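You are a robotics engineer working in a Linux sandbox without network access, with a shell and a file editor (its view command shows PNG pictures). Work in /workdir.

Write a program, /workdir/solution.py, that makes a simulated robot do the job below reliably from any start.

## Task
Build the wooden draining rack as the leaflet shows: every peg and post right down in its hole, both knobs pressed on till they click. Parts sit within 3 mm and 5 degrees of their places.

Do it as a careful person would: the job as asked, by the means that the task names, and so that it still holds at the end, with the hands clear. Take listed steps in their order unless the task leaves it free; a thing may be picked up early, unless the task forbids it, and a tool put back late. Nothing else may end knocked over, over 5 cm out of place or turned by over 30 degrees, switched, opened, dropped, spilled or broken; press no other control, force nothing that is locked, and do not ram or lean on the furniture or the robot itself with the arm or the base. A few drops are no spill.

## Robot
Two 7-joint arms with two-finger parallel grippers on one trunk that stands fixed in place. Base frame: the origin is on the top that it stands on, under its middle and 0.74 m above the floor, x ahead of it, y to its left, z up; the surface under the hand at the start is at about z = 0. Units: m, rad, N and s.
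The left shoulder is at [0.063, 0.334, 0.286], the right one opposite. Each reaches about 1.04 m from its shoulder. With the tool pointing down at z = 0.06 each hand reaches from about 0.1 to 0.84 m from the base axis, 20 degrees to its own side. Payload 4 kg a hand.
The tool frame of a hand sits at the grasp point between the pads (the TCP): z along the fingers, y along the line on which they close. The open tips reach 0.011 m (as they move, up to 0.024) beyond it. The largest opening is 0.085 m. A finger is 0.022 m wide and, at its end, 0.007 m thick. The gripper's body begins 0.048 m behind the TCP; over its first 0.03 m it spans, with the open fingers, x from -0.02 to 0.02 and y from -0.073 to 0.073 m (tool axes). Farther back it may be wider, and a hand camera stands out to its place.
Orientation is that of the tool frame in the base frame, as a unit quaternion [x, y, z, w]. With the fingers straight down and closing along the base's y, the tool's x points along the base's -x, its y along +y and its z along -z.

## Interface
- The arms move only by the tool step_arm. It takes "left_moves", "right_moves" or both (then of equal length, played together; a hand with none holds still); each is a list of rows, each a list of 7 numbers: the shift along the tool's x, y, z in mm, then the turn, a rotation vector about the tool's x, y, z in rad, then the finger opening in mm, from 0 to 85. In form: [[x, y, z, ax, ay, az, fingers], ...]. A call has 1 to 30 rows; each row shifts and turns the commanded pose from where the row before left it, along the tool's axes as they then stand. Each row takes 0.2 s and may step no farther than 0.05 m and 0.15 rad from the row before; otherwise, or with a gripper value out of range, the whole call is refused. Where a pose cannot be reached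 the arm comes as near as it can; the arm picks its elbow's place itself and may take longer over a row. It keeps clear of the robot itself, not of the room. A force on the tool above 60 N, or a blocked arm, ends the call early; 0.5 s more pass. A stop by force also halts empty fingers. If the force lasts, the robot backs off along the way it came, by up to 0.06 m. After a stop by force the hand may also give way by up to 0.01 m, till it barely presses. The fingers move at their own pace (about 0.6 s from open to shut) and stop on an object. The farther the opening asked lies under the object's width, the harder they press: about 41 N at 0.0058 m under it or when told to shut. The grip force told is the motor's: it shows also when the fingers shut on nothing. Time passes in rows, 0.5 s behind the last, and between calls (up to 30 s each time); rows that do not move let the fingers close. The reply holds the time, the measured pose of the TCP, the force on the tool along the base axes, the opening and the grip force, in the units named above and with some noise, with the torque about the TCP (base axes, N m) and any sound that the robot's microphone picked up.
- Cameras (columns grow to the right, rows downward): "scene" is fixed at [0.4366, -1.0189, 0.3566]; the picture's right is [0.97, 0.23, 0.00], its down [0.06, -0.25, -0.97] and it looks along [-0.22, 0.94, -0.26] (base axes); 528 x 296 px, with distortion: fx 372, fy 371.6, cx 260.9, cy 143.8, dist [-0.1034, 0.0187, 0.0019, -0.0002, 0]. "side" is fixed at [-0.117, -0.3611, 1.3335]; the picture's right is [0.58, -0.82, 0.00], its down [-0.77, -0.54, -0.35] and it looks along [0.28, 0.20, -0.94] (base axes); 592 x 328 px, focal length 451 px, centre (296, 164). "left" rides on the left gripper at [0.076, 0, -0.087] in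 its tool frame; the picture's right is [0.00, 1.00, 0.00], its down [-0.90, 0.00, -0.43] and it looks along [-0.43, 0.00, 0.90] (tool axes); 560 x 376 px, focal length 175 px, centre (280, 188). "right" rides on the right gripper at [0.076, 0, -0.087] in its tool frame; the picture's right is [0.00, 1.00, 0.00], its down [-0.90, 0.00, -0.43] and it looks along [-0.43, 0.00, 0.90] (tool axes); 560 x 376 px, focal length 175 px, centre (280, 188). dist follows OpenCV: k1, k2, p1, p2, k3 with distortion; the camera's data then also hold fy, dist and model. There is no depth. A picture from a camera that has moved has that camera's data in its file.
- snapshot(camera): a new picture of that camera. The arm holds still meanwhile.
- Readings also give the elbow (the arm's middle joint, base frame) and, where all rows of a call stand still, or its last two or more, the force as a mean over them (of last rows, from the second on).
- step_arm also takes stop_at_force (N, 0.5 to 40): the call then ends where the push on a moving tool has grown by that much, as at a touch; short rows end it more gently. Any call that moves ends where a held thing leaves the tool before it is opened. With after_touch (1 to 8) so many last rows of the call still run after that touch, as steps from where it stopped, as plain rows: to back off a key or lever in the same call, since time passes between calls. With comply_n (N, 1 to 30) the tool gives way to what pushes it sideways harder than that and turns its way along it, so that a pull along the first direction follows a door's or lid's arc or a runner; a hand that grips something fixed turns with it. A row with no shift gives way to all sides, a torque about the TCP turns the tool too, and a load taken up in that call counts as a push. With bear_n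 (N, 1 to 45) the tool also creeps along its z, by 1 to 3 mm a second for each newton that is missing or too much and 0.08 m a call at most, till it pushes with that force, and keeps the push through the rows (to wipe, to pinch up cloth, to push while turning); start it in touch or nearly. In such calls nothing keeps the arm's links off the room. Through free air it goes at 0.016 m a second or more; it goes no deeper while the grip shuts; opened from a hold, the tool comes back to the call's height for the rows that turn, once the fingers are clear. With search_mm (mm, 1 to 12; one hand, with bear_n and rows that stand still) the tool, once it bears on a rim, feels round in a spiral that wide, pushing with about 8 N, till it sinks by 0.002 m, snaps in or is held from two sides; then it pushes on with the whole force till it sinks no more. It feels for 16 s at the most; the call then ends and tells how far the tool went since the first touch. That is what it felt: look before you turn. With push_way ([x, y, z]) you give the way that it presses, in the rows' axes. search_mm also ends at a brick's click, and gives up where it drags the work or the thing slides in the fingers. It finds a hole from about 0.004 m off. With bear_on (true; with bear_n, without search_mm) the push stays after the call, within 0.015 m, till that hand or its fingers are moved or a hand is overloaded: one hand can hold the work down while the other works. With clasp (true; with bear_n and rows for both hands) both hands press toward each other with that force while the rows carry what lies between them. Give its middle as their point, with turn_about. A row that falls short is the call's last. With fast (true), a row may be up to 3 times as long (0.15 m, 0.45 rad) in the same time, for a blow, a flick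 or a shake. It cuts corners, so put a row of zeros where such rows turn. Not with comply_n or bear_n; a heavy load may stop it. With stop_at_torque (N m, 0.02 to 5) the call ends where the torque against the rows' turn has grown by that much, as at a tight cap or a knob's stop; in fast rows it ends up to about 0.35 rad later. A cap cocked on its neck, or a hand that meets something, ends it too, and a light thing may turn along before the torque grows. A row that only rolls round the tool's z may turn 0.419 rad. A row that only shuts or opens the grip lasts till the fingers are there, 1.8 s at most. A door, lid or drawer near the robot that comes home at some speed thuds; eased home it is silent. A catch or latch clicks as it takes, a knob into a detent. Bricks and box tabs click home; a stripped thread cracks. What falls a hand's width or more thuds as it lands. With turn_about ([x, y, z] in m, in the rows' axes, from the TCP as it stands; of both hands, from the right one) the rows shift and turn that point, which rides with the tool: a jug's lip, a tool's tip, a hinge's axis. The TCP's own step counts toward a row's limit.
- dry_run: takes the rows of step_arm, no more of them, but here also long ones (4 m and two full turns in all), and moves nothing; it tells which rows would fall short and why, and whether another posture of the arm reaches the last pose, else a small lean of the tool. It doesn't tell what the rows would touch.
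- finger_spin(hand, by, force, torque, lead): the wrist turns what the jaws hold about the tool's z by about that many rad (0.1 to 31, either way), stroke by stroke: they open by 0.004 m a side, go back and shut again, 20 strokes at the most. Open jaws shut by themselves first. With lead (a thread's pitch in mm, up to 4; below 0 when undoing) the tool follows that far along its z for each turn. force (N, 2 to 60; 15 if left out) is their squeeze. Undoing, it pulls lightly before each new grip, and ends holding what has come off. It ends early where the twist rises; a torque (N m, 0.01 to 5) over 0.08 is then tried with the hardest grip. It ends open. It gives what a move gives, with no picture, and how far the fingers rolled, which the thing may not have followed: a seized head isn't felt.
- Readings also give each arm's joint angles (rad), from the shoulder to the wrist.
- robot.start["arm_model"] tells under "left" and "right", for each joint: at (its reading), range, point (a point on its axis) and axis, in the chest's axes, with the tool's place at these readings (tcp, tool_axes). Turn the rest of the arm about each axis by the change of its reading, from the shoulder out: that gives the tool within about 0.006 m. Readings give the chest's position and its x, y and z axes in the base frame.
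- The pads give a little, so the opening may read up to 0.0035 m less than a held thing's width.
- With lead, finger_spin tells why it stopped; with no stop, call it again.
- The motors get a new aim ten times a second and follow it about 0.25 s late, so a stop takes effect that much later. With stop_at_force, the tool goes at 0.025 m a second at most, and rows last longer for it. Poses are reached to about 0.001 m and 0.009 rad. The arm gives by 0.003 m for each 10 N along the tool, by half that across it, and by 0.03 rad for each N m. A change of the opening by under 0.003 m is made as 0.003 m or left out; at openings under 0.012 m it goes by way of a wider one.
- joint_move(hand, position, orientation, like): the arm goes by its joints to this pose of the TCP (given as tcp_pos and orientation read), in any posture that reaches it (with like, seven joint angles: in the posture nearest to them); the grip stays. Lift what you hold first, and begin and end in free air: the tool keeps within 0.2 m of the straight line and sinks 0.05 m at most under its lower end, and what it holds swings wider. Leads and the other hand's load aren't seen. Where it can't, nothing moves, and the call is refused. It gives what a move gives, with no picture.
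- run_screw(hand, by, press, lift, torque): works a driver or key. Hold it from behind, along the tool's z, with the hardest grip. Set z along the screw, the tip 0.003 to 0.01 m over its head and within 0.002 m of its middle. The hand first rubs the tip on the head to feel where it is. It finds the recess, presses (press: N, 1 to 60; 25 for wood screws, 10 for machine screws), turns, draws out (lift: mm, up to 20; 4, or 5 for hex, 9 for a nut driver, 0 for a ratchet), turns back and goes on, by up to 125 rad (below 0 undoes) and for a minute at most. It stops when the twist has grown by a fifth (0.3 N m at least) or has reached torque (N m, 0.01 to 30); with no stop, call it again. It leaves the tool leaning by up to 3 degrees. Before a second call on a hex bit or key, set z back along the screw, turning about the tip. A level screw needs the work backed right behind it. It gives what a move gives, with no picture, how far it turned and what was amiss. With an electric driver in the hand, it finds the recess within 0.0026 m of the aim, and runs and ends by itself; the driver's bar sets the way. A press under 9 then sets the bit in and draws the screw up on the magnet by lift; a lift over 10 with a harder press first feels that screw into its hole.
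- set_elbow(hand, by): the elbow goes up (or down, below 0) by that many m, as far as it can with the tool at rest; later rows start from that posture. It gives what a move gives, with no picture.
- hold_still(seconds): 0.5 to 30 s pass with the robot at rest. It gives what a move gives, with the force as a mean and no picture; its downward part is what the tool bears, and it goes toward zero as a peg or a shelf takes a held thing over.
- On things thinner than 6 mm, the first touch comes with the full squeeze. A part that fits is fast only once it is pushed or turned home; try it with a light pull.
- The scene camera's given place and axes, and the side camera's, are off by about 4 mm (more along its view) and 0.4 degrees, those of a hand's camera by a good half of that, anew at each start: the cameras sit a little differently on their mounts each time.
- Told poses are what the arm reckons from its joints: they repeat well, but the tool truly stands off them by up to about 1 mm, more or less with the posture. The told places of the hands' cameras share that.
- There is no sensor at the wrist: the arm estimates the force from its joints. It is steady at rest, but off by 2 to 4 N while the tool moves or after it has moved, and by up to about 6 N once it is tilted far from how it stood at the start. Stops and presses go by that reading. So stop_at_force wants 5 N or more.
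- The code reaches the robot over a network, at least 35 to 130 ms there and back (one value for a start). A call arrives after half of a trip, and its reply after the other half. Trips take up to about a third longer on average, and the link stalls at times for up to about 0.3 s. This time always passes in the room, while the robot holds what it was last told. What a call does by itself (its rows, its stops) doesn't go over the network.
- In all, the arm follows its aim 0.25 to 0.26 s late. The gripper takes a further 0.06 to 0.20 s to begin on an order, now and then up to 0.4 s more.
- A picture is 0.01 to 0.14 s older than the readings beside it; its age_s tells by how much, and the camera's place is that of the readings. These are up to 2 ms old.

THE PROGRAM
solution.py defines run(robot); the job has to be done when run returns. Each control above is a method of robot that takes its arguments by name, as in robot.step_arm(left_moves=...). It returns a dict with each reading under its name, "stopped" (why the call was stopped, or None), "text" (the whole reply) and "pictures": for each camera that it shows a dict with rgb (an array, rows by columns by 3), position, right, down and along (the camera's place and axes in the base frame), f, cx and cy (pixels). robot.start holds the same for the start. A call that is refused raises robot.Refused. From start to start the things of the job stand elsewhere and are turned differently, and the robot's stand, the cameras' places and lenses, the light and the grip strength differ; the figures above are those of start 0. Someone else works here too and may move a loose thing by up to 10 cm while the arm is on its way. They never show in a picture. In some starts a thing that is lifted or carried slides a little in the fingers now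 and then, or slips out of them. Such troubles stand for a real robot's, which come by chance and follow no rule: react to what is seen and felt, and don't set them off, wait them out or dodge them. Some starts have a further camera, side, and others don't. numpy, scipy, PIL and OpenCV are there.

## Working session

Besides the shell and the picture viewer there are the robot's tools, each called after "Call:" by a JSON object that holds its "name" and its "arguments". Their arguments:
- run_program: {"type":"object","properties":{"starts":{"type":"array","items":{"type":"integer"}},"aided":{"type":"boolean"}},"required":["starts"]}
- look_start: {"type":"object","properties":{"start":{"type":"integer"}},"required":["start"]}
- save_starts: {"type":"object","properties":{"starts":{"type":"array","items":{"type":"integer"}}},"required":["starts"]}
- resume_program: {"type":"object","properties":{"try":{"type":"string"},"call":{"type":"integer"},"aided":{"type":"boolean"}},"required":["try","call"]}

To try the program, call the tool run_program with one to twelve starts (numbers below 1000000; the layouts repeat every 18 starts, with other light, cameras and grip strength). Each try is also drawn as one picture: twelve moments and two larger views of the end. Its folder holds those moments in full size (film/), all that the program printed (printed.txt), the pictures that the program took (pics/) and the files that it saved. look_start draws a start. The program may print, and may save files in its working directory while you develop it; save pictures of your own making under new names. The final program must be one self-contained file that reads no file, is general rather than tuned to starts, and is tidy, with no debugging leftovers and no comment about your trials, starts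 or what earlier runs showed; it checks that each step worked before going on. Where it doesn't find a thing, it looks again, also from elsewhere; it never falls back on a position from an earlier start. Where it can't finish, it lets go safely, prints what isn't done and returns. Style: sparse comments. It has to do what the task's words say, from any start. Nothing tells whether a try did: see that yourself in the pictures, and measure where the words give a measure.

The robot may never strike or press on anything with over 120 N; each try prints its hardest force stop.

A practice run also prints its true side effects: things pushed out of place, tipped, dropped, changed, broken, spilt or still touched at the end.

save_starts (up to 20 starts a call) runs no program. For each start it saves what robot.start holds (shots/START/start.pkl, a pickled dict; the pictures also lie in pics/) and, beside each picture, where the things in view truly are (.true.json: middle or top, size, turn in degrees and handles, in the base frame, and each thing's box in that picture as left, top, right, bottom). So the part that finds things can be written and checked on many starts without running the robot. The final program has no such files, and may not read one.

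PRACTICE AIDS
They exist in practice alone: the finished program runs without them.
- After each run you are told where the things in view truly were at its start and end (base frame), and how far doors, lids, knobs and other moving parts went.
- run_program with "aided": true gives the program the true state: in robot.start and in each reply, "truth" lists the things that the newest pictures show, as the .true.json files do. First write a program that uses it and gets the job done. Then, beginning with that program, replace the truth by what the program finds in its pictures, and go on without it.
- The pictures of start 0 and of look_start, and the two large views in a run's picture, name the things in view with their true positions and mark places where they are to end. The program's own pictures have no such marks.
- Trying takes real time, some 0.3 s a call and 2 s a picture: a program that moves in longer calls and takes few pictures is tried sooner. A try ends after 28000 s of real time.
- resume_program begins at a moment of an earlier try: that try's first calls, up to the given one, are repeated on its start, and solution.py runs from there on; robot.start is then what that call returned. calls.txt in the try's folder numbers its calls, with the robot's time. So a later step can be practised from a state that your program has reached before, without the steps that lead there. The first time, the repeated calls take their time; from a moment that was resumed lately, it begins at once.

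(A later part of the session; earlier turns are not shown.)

```bash
cd /workdir && cat src/b_vision.py
```

```text
# ---------------------------------------------------------------- seeing

class View:
    """A hand camera's picture, its colours taken relative to the table's."""

    def __init__(self, picture, gap, mount):
        self.f = picture['f']
        self.centre = np.array([picture['cx'], picture['cy']], float)
        self.told = np.asarray(picture['position'], float)
        u, _, vt = np.linalg.svd(np.stack([picture[k] for k in ('right', 'down', 'along')], 1))
        self.told_axes = u @ vt
        self.remount(mount)
        c, s = np.cos(0.446), np.sin(0.446)
        self.tool_axes = self.told_axes @ np.array([[0, 1, 0], [-c, 0, -s], [-s, 0, c]])
        self.tool = self.told - self.tool_axes @ CAMERA
        rgb = np.asarray(picture['rgb'], np.float32)[..., :3]
        self.free = np.ones(rgb.shape[:2], np.float32)
        self.free[int(self.centre[1] + 0.72 * self.f):] = 0
        fingers = [s @ self.tool_axes.T + self.tool for s in gripper_solids(gap)[:8]]
        self.between = self.free * ~self.silhouette(fingers, 1)
        self.free[self.silhouette(fingers, 7)] = 0
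        log = np.log(cv2.GaussianBlur(rgb, (0, 0), 0.8) + 6)
        lab = np.stack([log.mean(2), log[..., 0] - log[..., 1], log[..., 1] - log[..., 2]], -1)
        pixels = lab[self.free > 0][::7]
        pixels = pixels[(pixels[:, 1] > 0.05) & (pixels[:, 1] < 0.45)]
        table = np.array([4.9, 0.23, 0.38])
        if len(pixels) > 100:
            pixels = pixels[pixels[:, 2] > np.percentile(pixels[:, 2], 90) - 0.08]
            table = np.median(pixels[pixels[:, 0] >= np.percentile(pixels[:, 0], 30)], 0)
        light, red, yellow = np.moveaxis((lab - table).astype(np.float32), -1, 0)
        self.light, self.red, self.yellow = light, red, yellow
        self.grey = cv2.GaussianBlur(rgb @ np.float32([0.45, 0.55, 0]), (0, 0), 0.6)
        paint = np.exp(table[0] + np.array([[2, 1], [-1, 1], [-1, -2]]) @ table[1:] / 3)
        tones = cv2.GaussianBlur(rgb, (0, 0), 0.6) / np.float32(paint)
        self.gold, self.jade = tones @ np.float32([-0.3, 1, -0.35]), tones @ np.float32([-0.75, 1, 0])
        self.teal = step(-red, 0.33, 0.55)
        self.wood = step(red - yellow - 0.1 * light, 0.1, 0.2) * step(red, -0.17, -0.1) * step(-light, 0, 0.15)
        self.slate = (step(-red, 0.1, 0.17) * step(-yellow, 0.2, 0.28) * step(-light, 0.1, 0.3)
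                      * step(light, -1.3, -1.05) * (1 - self.teal))
        self.table = (step(yellow - 0.12 * np.minimum(light, 0), -0.16, -0.1) * step(red, -0.16, -0.11)
                      * step(yellow - red, -0.14, -0.1) * step(-yellow, -0.28, -0.2) * step(light, -1.0, -0.8))

    def remount(self, mount):
        self.pos = self.told + self.told_axes @ mount[:3]
        self.axes = self.told_axes @ Rotation.from_rotvec(mount[3:]).as_matrix()

    def project(self, points):
        d = (np.asarray(points) - self.pos) @ self.axes
        return np.clip(self.centre - 0.5 + self.f * d[..., :2] / np.maximum(d[..., 2:], 0.004), -9e3, 9e3)

    def ray(self, uv):
        return lift((np.asarray(uv) + 0.5 - self.centre) / self.f, 1.0) @ self.axes.T

    def back(self, uv, z):
        d = self.ray(uv)
        return self.pos + d * ((z - self.pos[2]) / d[..., 2])[..., None]

    def silhouette(self, solids, grow=0):
        mask = np.zeros(self.free.shape, np.uint8)
        for s in solids:
            hull = cv2.convexHull(np.round(self.project(s) * 8).astype(np.int32))
            cv2.fillConvexPoly(mask, hull, 1, shift=3)
        return cv2.dilate(mask, np.ones((2 * grow + 1,) * 2, np.uint8)) > 0

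    def without(self, parts, grow=2):
        """The same view with these parts left out."""
        view = copy.copy(self)
        solids = [s for p in parts for s in p.solids() if ((s - self.pos) @ self.axes[:, 2]).min() > 0.005]
        view.free = self.free * ~self.silhouette(solids, grow)
        return view

    def close_up(self):
        """The same view, right up to the fingers."""
        view = copy.copy(self)
        view.free = self.between
        return view

    def pick(self, image, uv, order=1):
        values = ndimage.map_coordinates(image, uv.reshape(-1, 2).T[::-1], order=order, mode='nearest')
        return values.reshape(uv.shape[:-1])

    def sample(self, image, points):
        return self.pick(image, self.project(points))

    def sees(self, points):
        uv = self.project(points)
        inside = np.all((uv > 1) & (uv < np.array(self.free.shape[::-1]) - 2), -1)
        return inside & (self.pick(self.free, uv, 0) > 0.5)

    def edges(self, image, points, normals, reach):
        uv = self.project(points)
        along = self.project(points + 0.001 * normals) - uv
        found, rise = self.rises(image, uv, along / np.maximum(norm(along), 1e-9)[:, None], reach)
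        return found, rise * self.sees(points)

    def rises(self, image, uv, along, reach):
        """Pixels near these where the image rises most in the given ways, and by how much."""
        t = np.arange(-reach - 0.5, reach + 0.6, 0.25)
        line = self.pick(image, uv[:, None] + t[:, None] * along[:, None])
        rise = ndimage.gaussian_filter1d(line, 2.0, axis=1, order=1, mode='nearest') * 4
        k = np.clip(rise.argmax(1), 1, len(t) - 2)
        a, b, c = (rise[np.arange(len(k)), k + i] for i in (-1, 0, 1))
        shift = t[k] + 0.125 * (a - c) / np.minimum(a - 2 * b + c, -1e-9)
        good = (abs(shift) < reach) & (b >= a) & (b >= c)
        return uv + np.where(good, shift, 0)[:, None] * along, np.where(good, np.maximum(b, 0), 0)


class Shape:
    """Edge points of a flat part in its own frame; normals point from dark to light.

    With by_hue its outline must show in colour too, which a shadow's edge does not.
    Bores that may be filled don't count in a search.
    """

    def __init__(self, size, bores=(), outline=1.0, level=0.0, by_hue=False, filled=False):
        self.level, self.top = level, level + size[2]
        uv, normal, group = [], [], []
        for axis, s in itertools.product((0, 1), (-1, 1)):
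            n = np.eye(2)[axis] * s
            run = np.linspace(-1, 1, int(size[1 - axis] / 0.008) + 4) * (size[1 - axis] / 2 - 0.004)
            uv.append(n * size[axis] / 2 + run[:, None] * np.eye(2)[1 - axis])
            normal.append(np.tile(n, (len(run), 1)))
            group += [-1] * len(run)
        for i, (u, v, r) in enumerate(bores):
            n = heading(np.linspace(0, 2 * np.pi, 20 if r < 0.02 else 40, endpoint=False))
            uv.append((u, v) + r * n)
            normal.append(n)
            group += [i] * len(n)
        self.uv, self.normal, self.group = np.vstack(uv), np.vstack(normal), np.array(group)
        self.weight = np.where(self.group < 0, outline, 1.0)
        self.hued, self.sought = (self.group < 0) * int(by_hue), (self.group < 0) | (not filled)

    def points(self, view, pose):
        xy, n = place(pose, self.uv), turn(self.normal, pose[2])
        side_seen = (self.group < 0) & (((view.pos[:2] - xy) * n).sum(1) > 0)
        return lift(xy, np.where(side_seen, self.level, self.top)), lift(n, 0.0)

    def search(self, views, pose, reach, swing):
        """The pose within reach and swing at which the edges show best."""
        line = np.linspace(-reach, reach, 2 * min(int(reach / 0.0015), 7) + 1)
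        shifts = lift(np.stack(np.meshgrid(line, line), -1).reshape(-1, 1, 2), 0.0)
        turns = np.linspace(-swing, swing, 2 * min(int(swing / 0.012), 5) + 1)
        score = np.zeros((len(turns), len(shifts)))
        for view in views:
            p, n = self.points(view, pose)
            images = [view.light + 1.5 * view.yellow, 0.3 * view.light + 2.2 * view.yellow]
            gy, gx = np.stack([np.gradient(cv2.GaussianBlur(i, (0, 0), 0.9)) * view.free for i in images], -1)
            d = view.project(p + 0.001 * n) - view.project(p)
            d /= norm(d)[:, None]
            for i, a in enumerate(turns):
                uv = np.round(view.project(lift(turn(p[:, :2] - pose[:2], a) + pose[:2], p[:, 2]) + shifts)).astype(int)
                u, v = np.clip(uv[..., 0], 0, gx.shape[1] - 1), np.clip(uv[..., 1], 0, gx.shape[0] - 1)
                rise = gx[v, u, self.hued] * d[:, 0] + gy[v, u, self.hued] * d[:, 1]
                score[i] += np.tanh(rise * (u == uv[..., 0]) * (v == uv[..., 1]) / 0.1) @ self.sought
        i, k = np.unravel_index(score.argmax(), score.shape)
        return pose + [*shifts[k, 0, :2], turns[i]]

    def measure(self, view, pose, reach=2.0):
        p, n = self.points(view, pose)
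        uv, rise = view.edges(view.grey, p, n, reach)
        contrast = rise / (view.pick(view.grey, uv) + 10)
        pixel = norm(p - view.pos) / view.f
        out, inner = (view.sample(view.yellow, p + s * pixel[:, None] * n) for s in (2, -2))
        no_shadow = np.maximum(step(out - inner, 0.02, 0.1), 1 - self.hued)
        return uv, p[:, 2], step(contrast, 0.025, 0.12) * self.weight * no_shadow, pixel

    def misfit(self, view, pose, seen):
        uv, z, _, pixel = seen
        off = view.back(uv, z)[:, :2] - place(pose, self.uv)
        return (off * turn(self.normal, pose[2])).sum(1) / pixel

    def fit(self, view, pose, reach, swing):
        """Refined pose, and the share of the edges in view that agree with it."""
        if reach:
            pose = self.search([view], pose, reach, swing)
        x, kind = np.r_[pose, 0, 0], (self.group >= 0).astype(int)
        for width in (2.5, 1.5):
            seen = self.measure(view, x[:3], width)

            def cost(y):
                off = self.misfit(view, y[:3], seen) - y[3:][kind]
                return np.r_[off * seen[2], (y[:3] - pose) * (30, 30, 4), y[3:] * 2]
            x = least_squares(cost, x, loss='cauchy', f_scale=0.3, x_scale=[1e-3, 1e-3, 1e-2, 1, 1]).x
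        shown = view.sees(self.points(view, x[:3])[0])
        agree = (abs(self.misfit(view, x[:3], seen) - x[3:][kind]) < 0.8) & (seen[2] > 0.1 * self.weight)
        return x[:3], (agree & shown).sum() / max(shown.sum(), 0.15 * len(self.uv))


BASE_SHAPE = Shape(BASE, BORES, 0.35)
SHAPES = {BOARD: BASE_SHAPE, BLOCK: Shape(HOLDER, SOCKET_BORES, 0.7, by_hue=True, filled=True),
          BAR: Shape(RAIL, RAIL_BORES, 0.6, by_hue=True)}


def calibrate(views, pose, mount):
    """The camera's error on its mount, from views of the base at several turns of the hand."""
    seen = []
    for v in views:
        own, _ = BASE_SHAPE.fit(v, pose, 0.012, 0.036)
        x = np.r_[mount, own]
        for width in (4.0, 2.5, 1.5):
            s = BASE_SHAPE.measure(v, x[6:], width)

            def single(y):
                v.remount(y[:6])
                return np.r_[BASE_SHAPE.misfit(v, y[6:], s) * s[2], (y[:6] - mount) * 60]
            x = least_squares(single, x, loss='cauchy', f_scale=0.3 * width, x_scale=1e-3).x
            v.remount(x[:6])
        seen.append(BASE_SHAPE.measure(v, x[6:], 1.5))
    kind = (BASE_SHAPE.group >= 0).astype(int)

    def cost(y):
        parts = [y[:3] * 100, y[3:6] * 80]
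        for v, s in zip(views, seen):
            v.remount(y[:6])
            parts.append((BASE_SHAPE.misfit(v, y[6:9], s) - y[9:][kind]) * s[2])
        return np.concatenate(parts)
    y = np.r_[mount, pose, 0, 0]
    for loss, scale in (('soft_l1', 1.0), ('cauchy', 0.35)):
        y = least_squares(cost, y, loss=loss, f_scale=scale, x_scale=[1e-3] * 9 + [1, 1]).x
    left = cost(y)[6:]
    return y[:6], y[6:9], np.sqrt(np.mean(np.minimum(left[left != 0] ** 2, 1)))


def outline(view, solid):
    """Pixels along a convex solid's outline, their outward normals and the points there."""
    uv = view.project(solid)
    order = cv2.convexHull(uv.astype(np.float32), returnPoints=False)[:, 0]
    order = np.r_[order, order[0]]
    length = np.r_[0, np.cumsum(norm(np.diff(uv[order], axis=0)))]
    s = np.linspace(0, length[-1], int(min(length[-1], 400)), endpoint=False)
    i = np.searchsorted(length, s, 'right') - 1
    t = ((s - length[i]) / (length[i + 1] - length[i]))[:, None]
    a, b = order[i], order[i + 1]
    d = uv[b] - uv[a]
    normal = np.stack([d[:, 1], -d[:, 0]], 1) / norm(d)[:, None]
    normal *= np.sign(((uv[a] - uv.mean(0)) * normal).sum(1))[:, None]
    depth = (solid - view.pos) @ view.axes[:, 2]
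    w = t * depth[a, None] / (t * depth[a, None] + (1 - t) * depth[b, None])
    return uv[a] + t * d, normal, solid[a] + w * (solid[b] - solid[a])


def match(view, image, uv, normal, reach, contrast):
    """The shift in pixels that lays an outline on the edge of a bright thing, and the share that agrees."""
    gy, gx = np.gradient(cv2.GaussianBlur(image, (0, 0), 0.8))
    line = np.arange(-reach, reach + 0.1, 0.5 if reach < 12 else 1.0)
    shifts = np.stack(np.meshgrid(line, line), -1).reshape(-1, 2)
    q = uv + shifts[:, None]
    fall = -(view.pick(gx, q) * normal[:, 0] + view.pick(gy, q) * normal[:, 1]) * view.pick(view.free, q, 0)
    share = 1 / (abs(normal) @ abs(normal).sum(0) + 1e-6)
    score = np.tanh(fall / contrast) @ share / share.sum() - 0.1 * (norm(shifts) / reach) ** 2
    x = np.r_[shifts[score.argmax()], 0.0]
    rows = np.c_[normal, np.ones(len(uv))]
    for width in (2.0, 1.5):
        found, rise = view.rises(-image, uv + x[:2], normal, width)
        weight = step(rise, 0.3 * contrast, contrast) * view.pick(view.free, found, 0)
        off = ((found - uv) * normal).sum(1)
        for _ in range(5):
            w = weight / (1 + ((off - rows @ x) / 0.4) ** 2)
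            x += np.linalg.solve(rows.T @ (rows * w[:, None]) + np.diag([0.2, 0.2, 3.0]),
                                 rows.T @ (w * (off - rows @ x)) - [0, 0, 3.0 * x[2]])
    agree = (abs(off - rows @ x) < 0.8) & (weight > 0.2)
    shown = view.pick(view.free, uv + x[:2], 0) > 0
    return x[:2], (agree @ share) / max(shown @ share, 0.5 * share.sum())


class Sheet:
    """A grid over the table."""

    def __init__(self, cell, x=(-0.15, 0.72), y=(-0.8, 0.75)):
        self.cell, self.origin = cell, np.array([x[0], y[0]])
        self.xy = np.stack(np.meshgrid(np.arange(*x, cell), np.arange(*y, cell), indexing='ij'), -1)
        self.shape = self.xy.shape[:2]

    def index(self, xy):
        ij = np.round((np.asarray(xy)[..., :2] - self.origin) / self.cell).astype(int)
        return np.clip(ij[..., 0], 0, self.shape[0] - 1), np.clip(ij[..., 1], 0, self.shape[1] - 1)

    def mosaic(self, views, layer, z):
        points = lift(self.xy, z)
        total, weight = np.zeros(self.shape), np.full(self.shape, 1e-3)
        for v in views:
            w = v.sees(points) * ((v.pos[2] - z) / norm(points - v.pos)) ** 4
            total += w * v.sample(getattr(v, layer), points)
            weight += w
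        return (total / weight).astype(np.float32)

    def offsets(self, reach):
        n = int(reach / self.cell) + 1
        return np.stack(np.mgrid[-n:n + 1, -n:n + 1], -1) * self.cell

    def disc(self, radius):
        return (norm(self.offsets(radius)) <= radius + 1e-6).astype(np.uint8)

    def spots(self, image, size, count, area):
        """Likely poses in the area of a rectangle, or with one size a disc, that stands out."""
        offsets = self.offsets(norm(size[:2]) / 2 + 0.02)
        best, angle = np.full(self.shape, -9.0), np.zeros(self.shape)
        for a in np.arange(0, np.pi, 0.035) if len(size) > 1 else [0]:
            if len(size) > 1:
                out = (abs(turn(offsets, -a)) - np.array(size[:2]) / 2).max(-1)
            else:
                out = norm(offsets) - size[0] / 2
            inner, ring = out < 0, (out > 0.003) & (out < 0.018)
            score = cv2.filter2D(image, -1, np.float32(inner / inner.sum() - ring / ring.sum()),
                                 borderType=cv2.BORDER_CONSTANT)
            angle[score > best] = a
            best = np.maximum(best, score)
        found, best[~area] = [], -9
        for _ in range(count):
            ij = np.unravel_index(best.argmax(), best.shape)
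            found.append((best[ij], np.r_[self.xy[ij], angle[ij]]))
            best[norm(self.xy - self.xy[ij]) < min(size[0], 0.05)] = -9
        return found

    def paint(self, solids):
        """The heights of these solids."""
        heights = np.zeros(self.shape, np.float32)
        for s in sorted(solids, key=lambda s: s[:, 2].max()):
            corners = np.round((s[:, :2] - self.origin)[:, ::-1] / self.cell * 8).astype(np.int32)
            cv2.fillConvexPoly(heights, cv2.convexHull(corners), float(s[:, 2].max()), shift=3)
        return heights


COARSE, FINE = Sheet(0.004), Sheet(0.002)
COARSE_IN_FINE, FINE_IN_COARSE = FINE.index(COARSE.xy), COARSE.index(FINE.xy)
```

```bash
cd /workdir && cat src/c_arm.py src/d_bench.py
```

```text
# ---------------------------------------------------------------- moving

class Trouble(Exception):
    """A step went wrong in a way that calls for a fresh look: at the parts named, or else at everything."""

    def __init__(self, text, *parts):
        super().__init__(text)
        self.parts = parts


class Shortfall(Trouble):
    """An arm could not follow its path, though nothing was in its way."""


class Lost(Exception):
    """The job cannot be finished."""


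class Arm:
    """One arm. A pose is (x, y, z, psi, tilt); psi is not wrapped, so it tells how the wrist is wound."""

    UPPER, FORE, HAND = 0.4208, 0.3143, 0.3095

    def __init__(self, robot, name):
        self.robot, self.name = robot, name
        self.side = 1 if name == 'left' else -1
        self.shoulder = lift(robot.start['arm_model'][name]['point'][0], 0.0) + robot.start['chest position']
        self.mount = np.zeros(6)
        self.load = self.hold = None
        self.opening = 0.085
        self.heard = ''
        self.unwind(robot.start)

    def unwind(self, reply):
        self.read(reply)
        near = self.bearing(self.pose) - self.side * reply[self.name + '_joint angles'][6]
        self.pose[3] = near + wrap(self.pose[3] - near)

    def read(self, reply, psi=0.0):
        self.tcp = np.array(reply[self.name + '_tcp_pos'], float)
        self.axes = Rotation.from_quat(reply[self.name + '_orientation']).as_matrix()
        self.gap = reply[self.name + '_finger_gap']
        self.force = np.array(reply[self.name + '_wrist_force'], float)
        self.elbow_height = reply[self.name + '_elbow'][2]
        self.stopped = reply.get('stopped')
        self.heard += reply['text']
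        a = self.axes
        self.pose = np.r_[self.tcp, psi + wrap(np.arctan2(a[0, 1], -a[1, 1]) - psi), np.arctan2(-a[2, 0], -a[2, 2])]
        if self.load:
            self.load.origin, self.load.axes = self.tcp + a @ self.hold[0], a @ self.hold[1]

    def carry(self, part):
        self.load = part
        if part:
            self.hold = self.axes.T @ (part.origin - self.tcp), self.axes.T @ part.axes

    def cargo(self):
        """Points of the held part in the tool frame."""
        return self.load.kind.cloud @ self.hold[1].T + self.hold[0] if self.load else NOTHING

    def look(self):
        picture = self.robot.snapshot(camera=self.name)['pictures'][self.name]
        return View(picture, self.gap, self.mount)

    def wrist(self, pose):
        return pose[..., :3] - self.HAND * pointing(pose[..., 3], pose[..., 4]) - self.shoulder

    def bearing(self, pose):
        w = self.wrist(pose)
        return np.arctan2(w[..., 1], w[..., 0])

    def elbow(self, pose):
        """Where the elbow is, from the shoulder, when it is up."""
        span = norm(self.wrist(pose))[..., None]
        line = self.wrist(pose) / span
        across = UP - line * line[..., 2:]
        along = (self.UPPER ** 2 - self.FORE ** 2 + span ** 2) / (2 * span)
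        return along * line + np.sqrt(np.maximum(self.UPPER ** 2 - along ** 2, 0)) * across / norm(across)[..., None]

    def limbs(self, poses):
        """For each pose, points on the underside of the upper arm and the forearm."""
        elbow, wrist, t = self.elbow(poses)[:, None], self.wrist(poses)[:, None], np.linspace(0, 1, 7)[:, None]
        axis = self.shoulder + np.concatenate([elbow * (0.4 + 0.6 * t), elbow + (wrist - elbow) * t], 1)
        return np.concatenate([axis + offset for offset in box((-0.025, 0.025), (-0.025, 0.025), (-0.05,))], 1)

    def raise_elbow(self):
        if (self.shoulder + self.elbow(self.pose))[2] - self.elbow_height > 0.09:
            self.unwind(self.robot.set_elbow(hand=self.name, by=0.4))
            note('   elbow', self.name, self.elbow_height)

    def posture(self, pose):
        """With the elbow up: the span from shoulder to wrist, and the wrist's bend, skew and roll."""
        w, tool = self.wrist(pose), pointing(pose[..., 3], pose[..., 4])
        fore = (w - self.elbow(pose)) / self.FORE
        cosine = (fore * tool).sum(-1)
        out = fore - tool * cosine[..., None]
        skew = wrap(np.arctan2(out[..., 1], out[..., 0]) - self.bearing(pose))
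        return norm(w), np.arccos(np.clip(cosine, -1, 1)), abs(skew), abs(pose[..., 3] - self.bearing(pose) - skew)

    def strain(self, pose):
        """How near a pose is to the arm's limits: 0 is easy, 100 out of reach."""
        span, bend, skew, roll = self.posture(pose)
        other = norm((self.wrist(pose) + self.shoulder * (0, 2, 0))[..., :2])
        soft = (3 * step(-span, -0.29, -0.25) + 3 * step(span, 0.64, 0.72) + 3 * step(roll, 2.3, 2.9)
                + 2 * step(skew, 0.5, 1.5) + 2 * step(-bend, -0.4, -0.1) + 3 * step(bend, 1.6, 2.0)
                + 8 * step(-other, -0.22, -0.1))
        return soft + 100 * ((span < 0.25) | (span > 0.722) | (roll > 2.9) | (bend > 2.0))

    def rows(self, path, opening):
        rows, p, axes = [], self.tcp, self.axes
        for pose in path:
            new = frame(*pose[3:])
            rows.append(np.r_[axes.T @ (pose[:3] - p) * 1000, Rotation.from_matrix(axes.T @ new).as_rotvec(),
                              opening * 1000].tolist())
            p, axes = pose[:3], new
        return rows

    def can(self, path):
        """Asks the robot whether it can follow the path."""
        path = np.array([self.pose, *path])
        index, keep = np.arange(len(path)), [0, len(path) - 1]
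        while len(keep) < 31:
            line = np.stack([np.interp(index, keep, c) for c in path[keep].T], 1)
            nearest = abs(path[:, None, 3] - path[keep, 3]) + 9 * (abs(index[:, None] - keep) > 12)
            off = norm((path - line) * (1, 1, 1, 0.1, 0.2)) + 0.02 * (nearest.min(1) > 0.5)
            if off.max() < 0.003:
                break
            keep = sorted(keep + [off.argmax()])
        try:
            reply = self.robot.dry_run(**{self.name + '_moves': self.rows(path[keep[1:]], self.opening)})
        except self.robot.Refused as e:
            note('refused', e)
            return False
        note('   dry', self.name, len(keep), reply['text'][:250])
        return 'fall short' not in reply['text']

    def send(self, rows, psi, **how):
        reply = self.robot.step_arm(**{self.name + '_moves': rows}, **how)
        self.read(reply, psi)
        note_move(self, reply, rows, how)
        if self.load and self.gap < self.load.kind.width - 0.006:
            part, self.load = self.load, None
            self.unwind(self.robot.hold_still(seconds=3))
            raise Trouble('the %s slipped out of the fingers' % part.kind.name, part)
        return reply

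    def follow(self, path, opening=None, **how):
        """Goes through the poses, and tells whether it arrived."""
        self.opening = self.opening if opening is None else opening
        path = dense([self.pose, *path])
        for leg in np.array_split(path, -(-len(path) // 30)):
            reply = self.send(self.rows(leg, self.opening), leg[-1, 3], **how)
            if reply['stopped'] or norm(self.tcp - leg[-1, :3]) > 0.008 or abs(self.pose - leg[-1]).max() > 0.04:
                self.unwind(reply)
                return False
        return True

    def swing(self, pose):
        """Goes to a pose high above the table by the joints, into the posture with the elbow up."""
        bearing = self.bearing(pose)
        like = [-bearing, 0.0, 0.0, 1.55, 0.0, 1.6, self.side * (bearing - pose[3])]
        try:
            self.unwind(self.robot.joint_move(hand=self.name, position=pose[:3].tolist(), like=like,
                                              orientation=Rotation.from_matrix(frame(*pose[3:])).as_quat().tolist()))
        except self.robot.Refused as e:
            note('refused', e)
        note('swing', self.name, self.pose)
        return norm(self.tcp - pose[:3]) < 0.02

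    def shift(self, by, pace=0.04, **how):
        """Moves straight without turning, and tells whether something stopped it."""
        n = int(norm(by) / pace) + 1
        row = [*(self.axes.T @ by * 1000 / n), 0.0, 0.0, 0.0, self.opening * 1000]
        return bool(self.send([row] * n, self.pose[3], **how)['stopped'])

    def grip(self, opening):
        self.opening = opening
        self.send([[0.0] * 6 + [opening * 1000]] * 2, self.pose[3])

    def press(self, force, rows=3, **how):
        """Bears straight down."""
        return self.send([[0.0] * 6 + [self.opening * 1000]] * rows, self.pose[3], bear_n=force,
                         push_way=(-self.axes[2]).tolist(), **how)


def dense(path):
    """The poses of a path, after its first, in steps that a row can take."""
    poses = []
    for a, b in zip(path, path[1:]):
        n = max(norm(b[:3] - a[:3]) / 0.04, norm(b[3:] - a[3:]) / 0.135)
        if n > 1e-4 or not poses:
            poses += list(np.linspace(a, b, int(n) + 2)[1:])
    return np.array(poses)


def raised(pose, by):
    return pose + [0, 0, by, 0, 0]


def spread(points, poses):
    """Points given about the TCP at psi = 0, set at each of the poses."""
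    xy = turn(points[:, :2], poses[:, 3:4]) + poses[:, None, :2]
    return np.concatenate([xy, points[:, 2:] + poses[:, None, 2:3]], -1)


class Relief:
    """The heights of all that stands in the way, widened by several margins; the widest assumes the worst.

    A roof is a slab that the hand may pass under.
    """

    MARGINS = {0.002: 30.0, 0.004: 4.0, 0.008: 1.5, 0.014: 0.7, 0.022: 0.3}

    def __init__(self, likely, worst, roof=None):
        self.maps, self.roof = {}, roof
        for margin in self.MARGINS:
            wide = cv2.dilate(likely if margin < 0.02 else worst, FINE.disc(margin))
            self.maps[margin] = np.where(wide > 0, wide + margin, -1.0)

    def hand(self, gap, tilt):
        return (gripper_shell if self.roof else gripper_underside)(round(gap, 3), round(tilt, 2))

    def depths(self, points, *margins):
        """For each margin, how deep the points lie in something."""
        index, beside = FINE.index(points), np.inf
        if self.roof:
            beside = (abs((points - self.roof.middle) @ self.roof.axes) - np.ptp(self.roof.kind.corners, axis=0) / 2).max(-1)
        return [np.maximum(self.maps[m][index] - points[..., 2], m - beside) for m in margins]

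    def overlap(self, points, margin):
        return self.depths(points, margin)[0].max(-1)

    def crowding(self, points):
        inside = [(depth > 0).sum(-1) for depth in self.depths(points, *self.MARGINS)]
        return sum(w * (n > 0) for w, n in zip(self.MARGINS.values(), inside)) + inside[0] + 0.01 * inside[-1]

    def route(self, arm, start, goal, opening, load, via):
        """Up, round the shoulder over everything, and down. The load's points are in the tool frame."""
        ends = np.array([start, goal])
        knots = np.c_[norm(arm.wrist(ends)[:, :2]), arm.bearing(ends), ends[:, 3:]]
        if via:
            middle = knots[0] + np.array([[0.15], [0.85]]) * (knots[1] - knots[0])
            middle[:, 0], middle[:, 3] = via, 0
            knots = np.insert(knots, 1, middle, 0)
        counts = norm(np.diff(knots, axis=0) * (33, 33 * knots[:, 0].max(), 7.5, 7.5)).astype(int) + 2
        line = np.vstack([knots[:1]] + [np.linspace(a, b, n)[1:] for a, b, n in zip(knots, knots[1:], counts)])
        back = arm.shoulder + arm.HAND * pointing(line[:, 2], line[:, 3])
        poses = np.c_[back[:, :2] + line[:, :1] * heading(line[:, 1]), np.zeros(len(line)), line[:, 2:]]
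        needed, lowest = [], []
        for pose in poses:
            points = np.vstack([gripper_underside(round(opening, 2), round(pose[4], 1)),
                                load @ frame(0.0, pose[4]).T])
            needed.append(self.overlap(spread(points, pose[None]), 0.022)[0])
            lowest.append(points[:, 2].min())
        levels = np.arange(0, 0.5, 0.01)
        span, bend, _, _ = arm.posture(poses[:, None] + levels[:, None] * np.eye(5)[2])
        ceiling = (levels * ((span < 0.7) & (bend < 1.85))).max(1)
        floor = ((levels + 0.01) * (span < 0.255)).max(1)
        cruise = 0.07 - np.array(lowest) if len(load) else np.maximum(0.2 - np.array(lowest), ends[:, 2].max())
        z = np.max([ndimage.maximum_filter1d(needed, 3), np.minimum(cruise, ceiling), floor], 0)
        z[[0, -1]] = np.maximum(z[[0, -1]], ends[:, 2])
        poses[:, 2] = np.minimum(np.maximum.accumulate(z), np.maximum.accumulate(z[::-1])[::-1])
        return dense([start, *poses, goal])

    def routes(self, arm, start, goal, opening, load):
        """Several ways there, the easiest first."""
        paths = [self.route(arm, start, goal, opening, load, via) for via in (None, 0.42, 0.54, 0.32)]
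        return sorted(paths, key=lambda p: arm.strain(p).max() + 0.05 * arm.strain(p).sum() + 0.1 * len(p) + 100 * (p[:, 2].max() > 0.47))


# ---------------------------------------------------------------- knowing where things are

LOOKS = {BOARD: ('wood', [0.028]), BAR: ('wood', [0.012]), BLOCK: ('slate', [0.02]),
         KNOB: ('teal', [0.013]), POT: ('teal', [0.015, 0.08])}


def pixel_move(view, point, shift):
    """The level move of a point that shifts it so in the picture."""
    return view.back(view.project(point) + shift, point[2]) - point


def trace(view, part, reach, low=-1.0, high=1.0):
    """How far a round part's outline between two of its heights lies from where it is thought to be."""
    uv, normal, points = (np.vstack(x) for x in zip(*[outline(view, s) for s in part.solids()]))
    height = (points - part.origin) @ part.axes[:, 2]
    keep = (height >= low) & (height <= high)
    if keep.sum() < 6:
        return np.zeros(3), 0.0
    if part.kind is KNOB or (part.kind is POT and high > 0.05):
        image, contrast = -view.red, 0.1
    else:
        image = view.jade if part.kind is POT else view.gold
        inside = np.percentile(view.pick(image, uv[keep] - 3 * normal[keep]), 70)
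        contrast = 0.15 * max(inside, 0.1)
    middle = points[keep].mean(0)
    pixels = max(reach * view.f / norm(middle - view.pos), 2.0)
    shift, agree = match(view, image, uv[keep], normal[keep], pixels, contrast)
    return pixel_move(view, middle, shift), agree


class Bench:
    """The parts, and the heights of whatever else stands on the table."""

    def __init__(self, arms):
        self.base, self.holder, self.rail, self.pot = Part(BOARD), Part(BLOCK), Part(BAR), Part(POT)
        self.knobs = [Part(KNOB), Part(KNOB)]
        self.rods = [Part(POST, (*uv, SOCKET_FLOOR)) for uv in SOCKETS[:2]]
        self.rods += [Part(PEG, (*uv, SOCKET_FLOOR)) for uv in SOCKETS[2:]]
        self.holder.riders = list(self.rods)
        self.parts = [self.base, self.holder, self.rail, self.pot, *self.knobs, *self.rods]
        for part in (self.holder, self.pot):
            part.put((-1.0, 0.0, 0.0))
        self.trunk = [Part(MAST)] + [Part(COLUMN, lift(arm.shoulder, 0.0)) for arm in arms]
        self.clutter = np.full(FINE.shape, 0.28, np.float32)
        self.table = np.zeros(COARSE.shape, bool)
        self.confirmed = []

    def others(self, *skip):
        return [p for p in self.parts if p not in skip]

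    def heights(self, *skip):
        """The heights of all but these parts: as they are likely to be, and at worst."""
        known = FINE.paint([s for p in self.trunk + self.others(*skip) for s in p.solids()])
        inward = cv2.distanceTransform(np.uint8(self.clutter > 0), cv2.DIST_L2, 5) * FINE.cell
        return np.maximum(known, np.minimum(self.clutter, 0.02 + 1.7 * inward)), np.maximum(known, self.clutter)

    def relief(self, *skip):
        return Relief(*self.heights(*skip))

    def nooks(self, part, level):
        """The relief for work close above a level, and under the rail."""
        roof = self.rail if self.rail in self.base.riders else None
        return Relief(*(h * (h > level + 0.001) for h in self.heights(part, roof)), roof)

    def room(self, part, level):
        """For each place, how far it is from the table's edge and from anything higher than the level."""
        free = (self.heights(part)[1] <= level + 0.001) & self.table[FINE_IN_COARSE]
        return cv2.distanceTransform(np.uint8(free), cv2.DIST_L2, 5) * FINE.cell

    def free_spots(self, part):
        room = np.minimum(self.room(part, 0.0), 0.09) - 0.03 * norm(FINE.xy - part.middle[:2])
        room[(FINE.xy[..., 0] < 0.12) | (abs(FINE.xy[..., 1]) > 0.55)] = -1
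        spots = []
        while len(spots) < 10 and room.max() > 0.025:
            spots.append((room.max(), FINE.xy[np.unravel_index(room.argmax(), room.shape)]))
            room[norm(FINE.xy - spots[-1][1]) < 0.06] = -1
        return spots

    def ground(self, holes=True):
        """The heights of the faces that a part may fall on."""
        heights = COARSE.paint(self.base.solids() + self.holder.solids())
        for stand, bores, floor in ((self.base, BORES, HOLE_FLOOR), (self.holder, SOCKET_BORES, SOCKET_FLOOR)) * holes:
            for u, v, r in bores:
                heights[norm(COARSE.xy - place(stand.pose, (u, v))) < r] = floor
        return heights

    def level(self, point):
        height = float(self.ground(False)[COARSE.index(point)])
        return height * (height < point[2])

    def astray(self):
        """The loose parts that don't stand upright on the table."""
        return [p for p in self.others(*self.base.riders, *self.holder.riders) if p.lean > 0.05 or p.origin[2] > 0.004]

    def clear_view(self, view, part):
        """The view without the things that may hide the part."""
        return view.without([p for p in self.others(part) if p.top > min(part.top, 0.04) + 1e-6])

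    def refit(self, view, part, reach):
        """A standing part's pose as the view shows it, and the share of its edges that agree."""
        view = self.clear_view(view, part)
        if part.kind not in SHAPES:
            move, agree = trace(view, part, 1.5 * reach)
            return part.pose + move, agree
        pose, agree = SHAPES[part.kind].fit(view, part.pose, 0, 0)
        if agree < 0.85:
            wider = SHAPES[part.kind].fit(view, part.pose, reach, 6 * reach)
            pose, agree = wider if wider[1] > max(agree + 0.1, 0.6) else (pose, agree)
        return pose, agree

    def locate(self, views, part, reach):
        """The same, from the two best of the nearest views."""
        fits = [self.refit(v, part, reach) for v in self.nearest(views, lift(part.origin, part.top))[:4]]
        poses, agree = zip(*sorted(fits, key=lambda fit: -fit[1])[:2])
        return np.average(poses, 0, np.array(agree) ** 4 + 1e-9), np.mean(agree)

    def sight(self, view, part):
        """Corrects a standing part's place from one view, and tells whether it is there."""
        pose, agree = self.refit(view, part, 0.006)
        note('   sight', part.kind.name, (pose - part.pose) * 1000, agree)
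        if agree > 0.5:
            part.put(pose)
        return agree > (0.15 if part in self.confirmed else 0.4)

    def nearest(self, views, point):
        return sorted(views, key=lambda v: norm(v.pos - point) - v.sees(point))

    def area(self, part):
        return self.table & (norm(COARSE.xy - part.origin[:2]) < part.range)

    def stayed(self, views, part):
        """Tells whether the part is still where it was, and if so corrects its place."""
        if part.range > 0.2:
            return False
        pose, agree = self.locate(views, part, 0.005)
        note('   stayed', part.kind.name, (pose - part.pose) * 1000, agree)
        if agree > 0.65:
            part.put(pose)
        return agree > 0.65

    def find(self, views, part, known):
        """Searches for a standing part by its colour and edges, and tells whether it found it."""
        kind, views = part.kind, [v.without(known, 3) for v in views]
        layer, heights = LOOKS[kind]
        image = np.min([COARSE.mosaic(views, layer, z) for z in heights], 0) * self.table
        size = np.ptp(kind.solids[0], axis=0) if kind in SHAPES else (kind.width,)
        former, best = part.pose, (0.0, part.pose)
        for score, pose in COARSE.spots(image, size, 3, self.area(part)):
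            pose[2] = former[2] + wrap(2 * (pose[2] - former[2])) / 2
            for flip in [0, np.pi][:(score > 0.15) * (1 + (kind is BOARD))]:
                part.put(pose + [0, 0, flip])
                if kind in SHAPES:
                    part.put(SHAPES[kind].search(self.nearest(views, part.origin)[:3], part.pose, 0.018, 0.07))
                else:
                    part.put(self.locate(views, part, 0.27 * kind.width)[0])
                if kind is BLOCK:
                    self.face_holder(views)
                fitted, agree = self.locate(views, part, 0.005)
                note('   find', kind.name, score, fitted, agree)
                if agree + score > best[0] and agree > 0.45:
                    best = (agree + score, fitted)
        part.put(best[1])
        return best[0] > 0.8

    def hunt(self, views, kind, known, centre, reach, seats):
        """The places where a part of this kind may lie anyhow, or sit at one of the seats, as scores and poses."""
        clues = [Clues(v, kind, self.base, self.holder, known + self.trunk) for v in views]
        taken = np.maximum(cv2.erode(self.clutter, FINE.disc(0.02)), FINE.paint([p.solids()[0] for p in self.trunk]))
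        area = self.table & (taken[COARSE_IN_FINE] == 0) & (norm(COARSE.xy - centre[:2]) < reach)
        props = self.relief(*self.others(self.base, self.holder, *known)).maps[0.014][COARSE_IN_FINE]
        starts = guesses(clues, kind, self.ground(), props, area)
        starts += [(np.r_[seat + kind.middle, self.base.pose[2], 0, 0], True) for seat in seats]
        leads = []
        for score, pose in sorted([polish(clues, kind, *start) for start in starts], key=lambda lead: -lead[0]):
            if all(norm(pose[:3] - other[:3]) > 0.04 for _, other in leads):
                leads.append((score, settle(kind, pose)))
        note('   hunt', kind.name, len(views), [(f[0], f[1][:3], f[1][3:5]) for f in leads[:3]])
        return leads

    def shows(self, views, part):
        """Tells whether the views bear out the part's pose, or at least don't speak against it."""
        clues = [Clues(v, part.kind, self.base, self.holder, self.others(part, self.base, self.holder)) for v in views]
        support = [c.support(part.kind, part.origin, part.axes) * c.pixel(part.middle) for c in clues]
        note('   shows', part.kind.name, np.array(support) / (part.kind.width * part.kind.length))
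        return np.mean(support) > -0.02 * part.kind.width * part.kind.length

    def face_holder(self, views):
        """Turns the holder so that the posts are at the end where tall edges show."""
        scores, posts = [], [p for p in self.holder.riders if p.kind is POST]
        for _ in range(2):
            self.holder.put(self.holder.pose + [0, 0, np.pi])
            total = 0.0
            for view, post in itertools.product(views, posts):
                uv, normal, points = outline(view, post.solids()[0])
                keep = (points[:, 2] > 0.11) & view.sees(points)
                image = np.log(view.grey + 10)
                rises = [view.rises(s * image, uv[keep], normal[keep], 2.0)[1] for s in (-1, 1)]
                total += step(np.maximum(*rises), 0.02, 0.08).sum() - 0.4 * keep.sum()
            scores.append(total)
        note('   face', scores)
        if scores[0] > scores[1]:
            self.holder.put(self.holder.pose + [0, 0, np.pi])

    def find_table(self, views):
        bare = cv2.morphologyEx(np.uint8(COARSE.mosaic(views, 'table', 0.0) > 0.5), cv2.MORPH_OPEN, COARSE.disc(0.008))
        labels, _ = ndimage.label(bare)
        sizes = np.bincount(labels.flat) * (np.arange(labels.max() + 1) > 0)
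        cells = np.argwhere(sizes[labels] > 0.2 * sizes.max())[:, ::-1].astype(np.int32)
        self.table = cv2.fillConvexPoly(np.zeros_like(bare), cv2.convexHull(cells), 1) > 0

    def find_all(self, views, skip):
        """Finds the parts that stand on the table, and returns those that it misses."""
        if not self.table.any():
            self.find_table(views)
        loose = [p for p in (self.base, self.holder, self.rail, self.pot, *self.knobs)
                 if p not in self.base.riders + skip]
        self.confirmed = [p for p in loose if self.stayed(views, p)]
        known, missed = self.confirmed + self.base.riders * (self.base in self.confirmed), []
        for part in loose:
            if part in known:
                continue
            if self.find(views, part, known):
                known += [part, *part.riders]
                part.range = 0.16
            else:
                missed.append(part)
        return missed

    def map_clutter(self, views):
        """Whatever hides the table and is no part counts as high as no view sees the table through it."""
        def bare(xy, z):
            points = lift(xy, z)
            seen = np.array([v.sees(points) for v in views])
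            return (seen & np.array([v.sample(v.table, points) > 0.6 for v in views])).sum(0), seen.sum(0)
        parts = cv2.dilate(COARSE.paint([s for p in self.parts for s in p.solids()]), COARSE.disc(0.012)) > 0
        free, seen = bare(COARSE.xy, 0.0)
        covered = (free <= 0.25 * seen) & ~parts & (COARSE.xy[..., 0] > 0.12)
        covered = cv2.morphologyEx(np.uint8(covered), cv2.MORPH_OPEN, COARSE.disc(0.012)) > 0
        heights = np.zeros(COARSE.shape, np.float32)
        for z in np.arange(0.04, 0.29, 0.02):
            heights[covered] = z
            free, seen = bare(COARSE.xy[covered], z)
            covered[covered] = free <= (seen > 3)
        heights = np.where(heights > 0, cv2.morphologyEx(heights, cv2.MORPH_CLOSE, COARSE.disc(0.024)), 0)
        self.clutter = heights[FINE_IN_COARSE]
```

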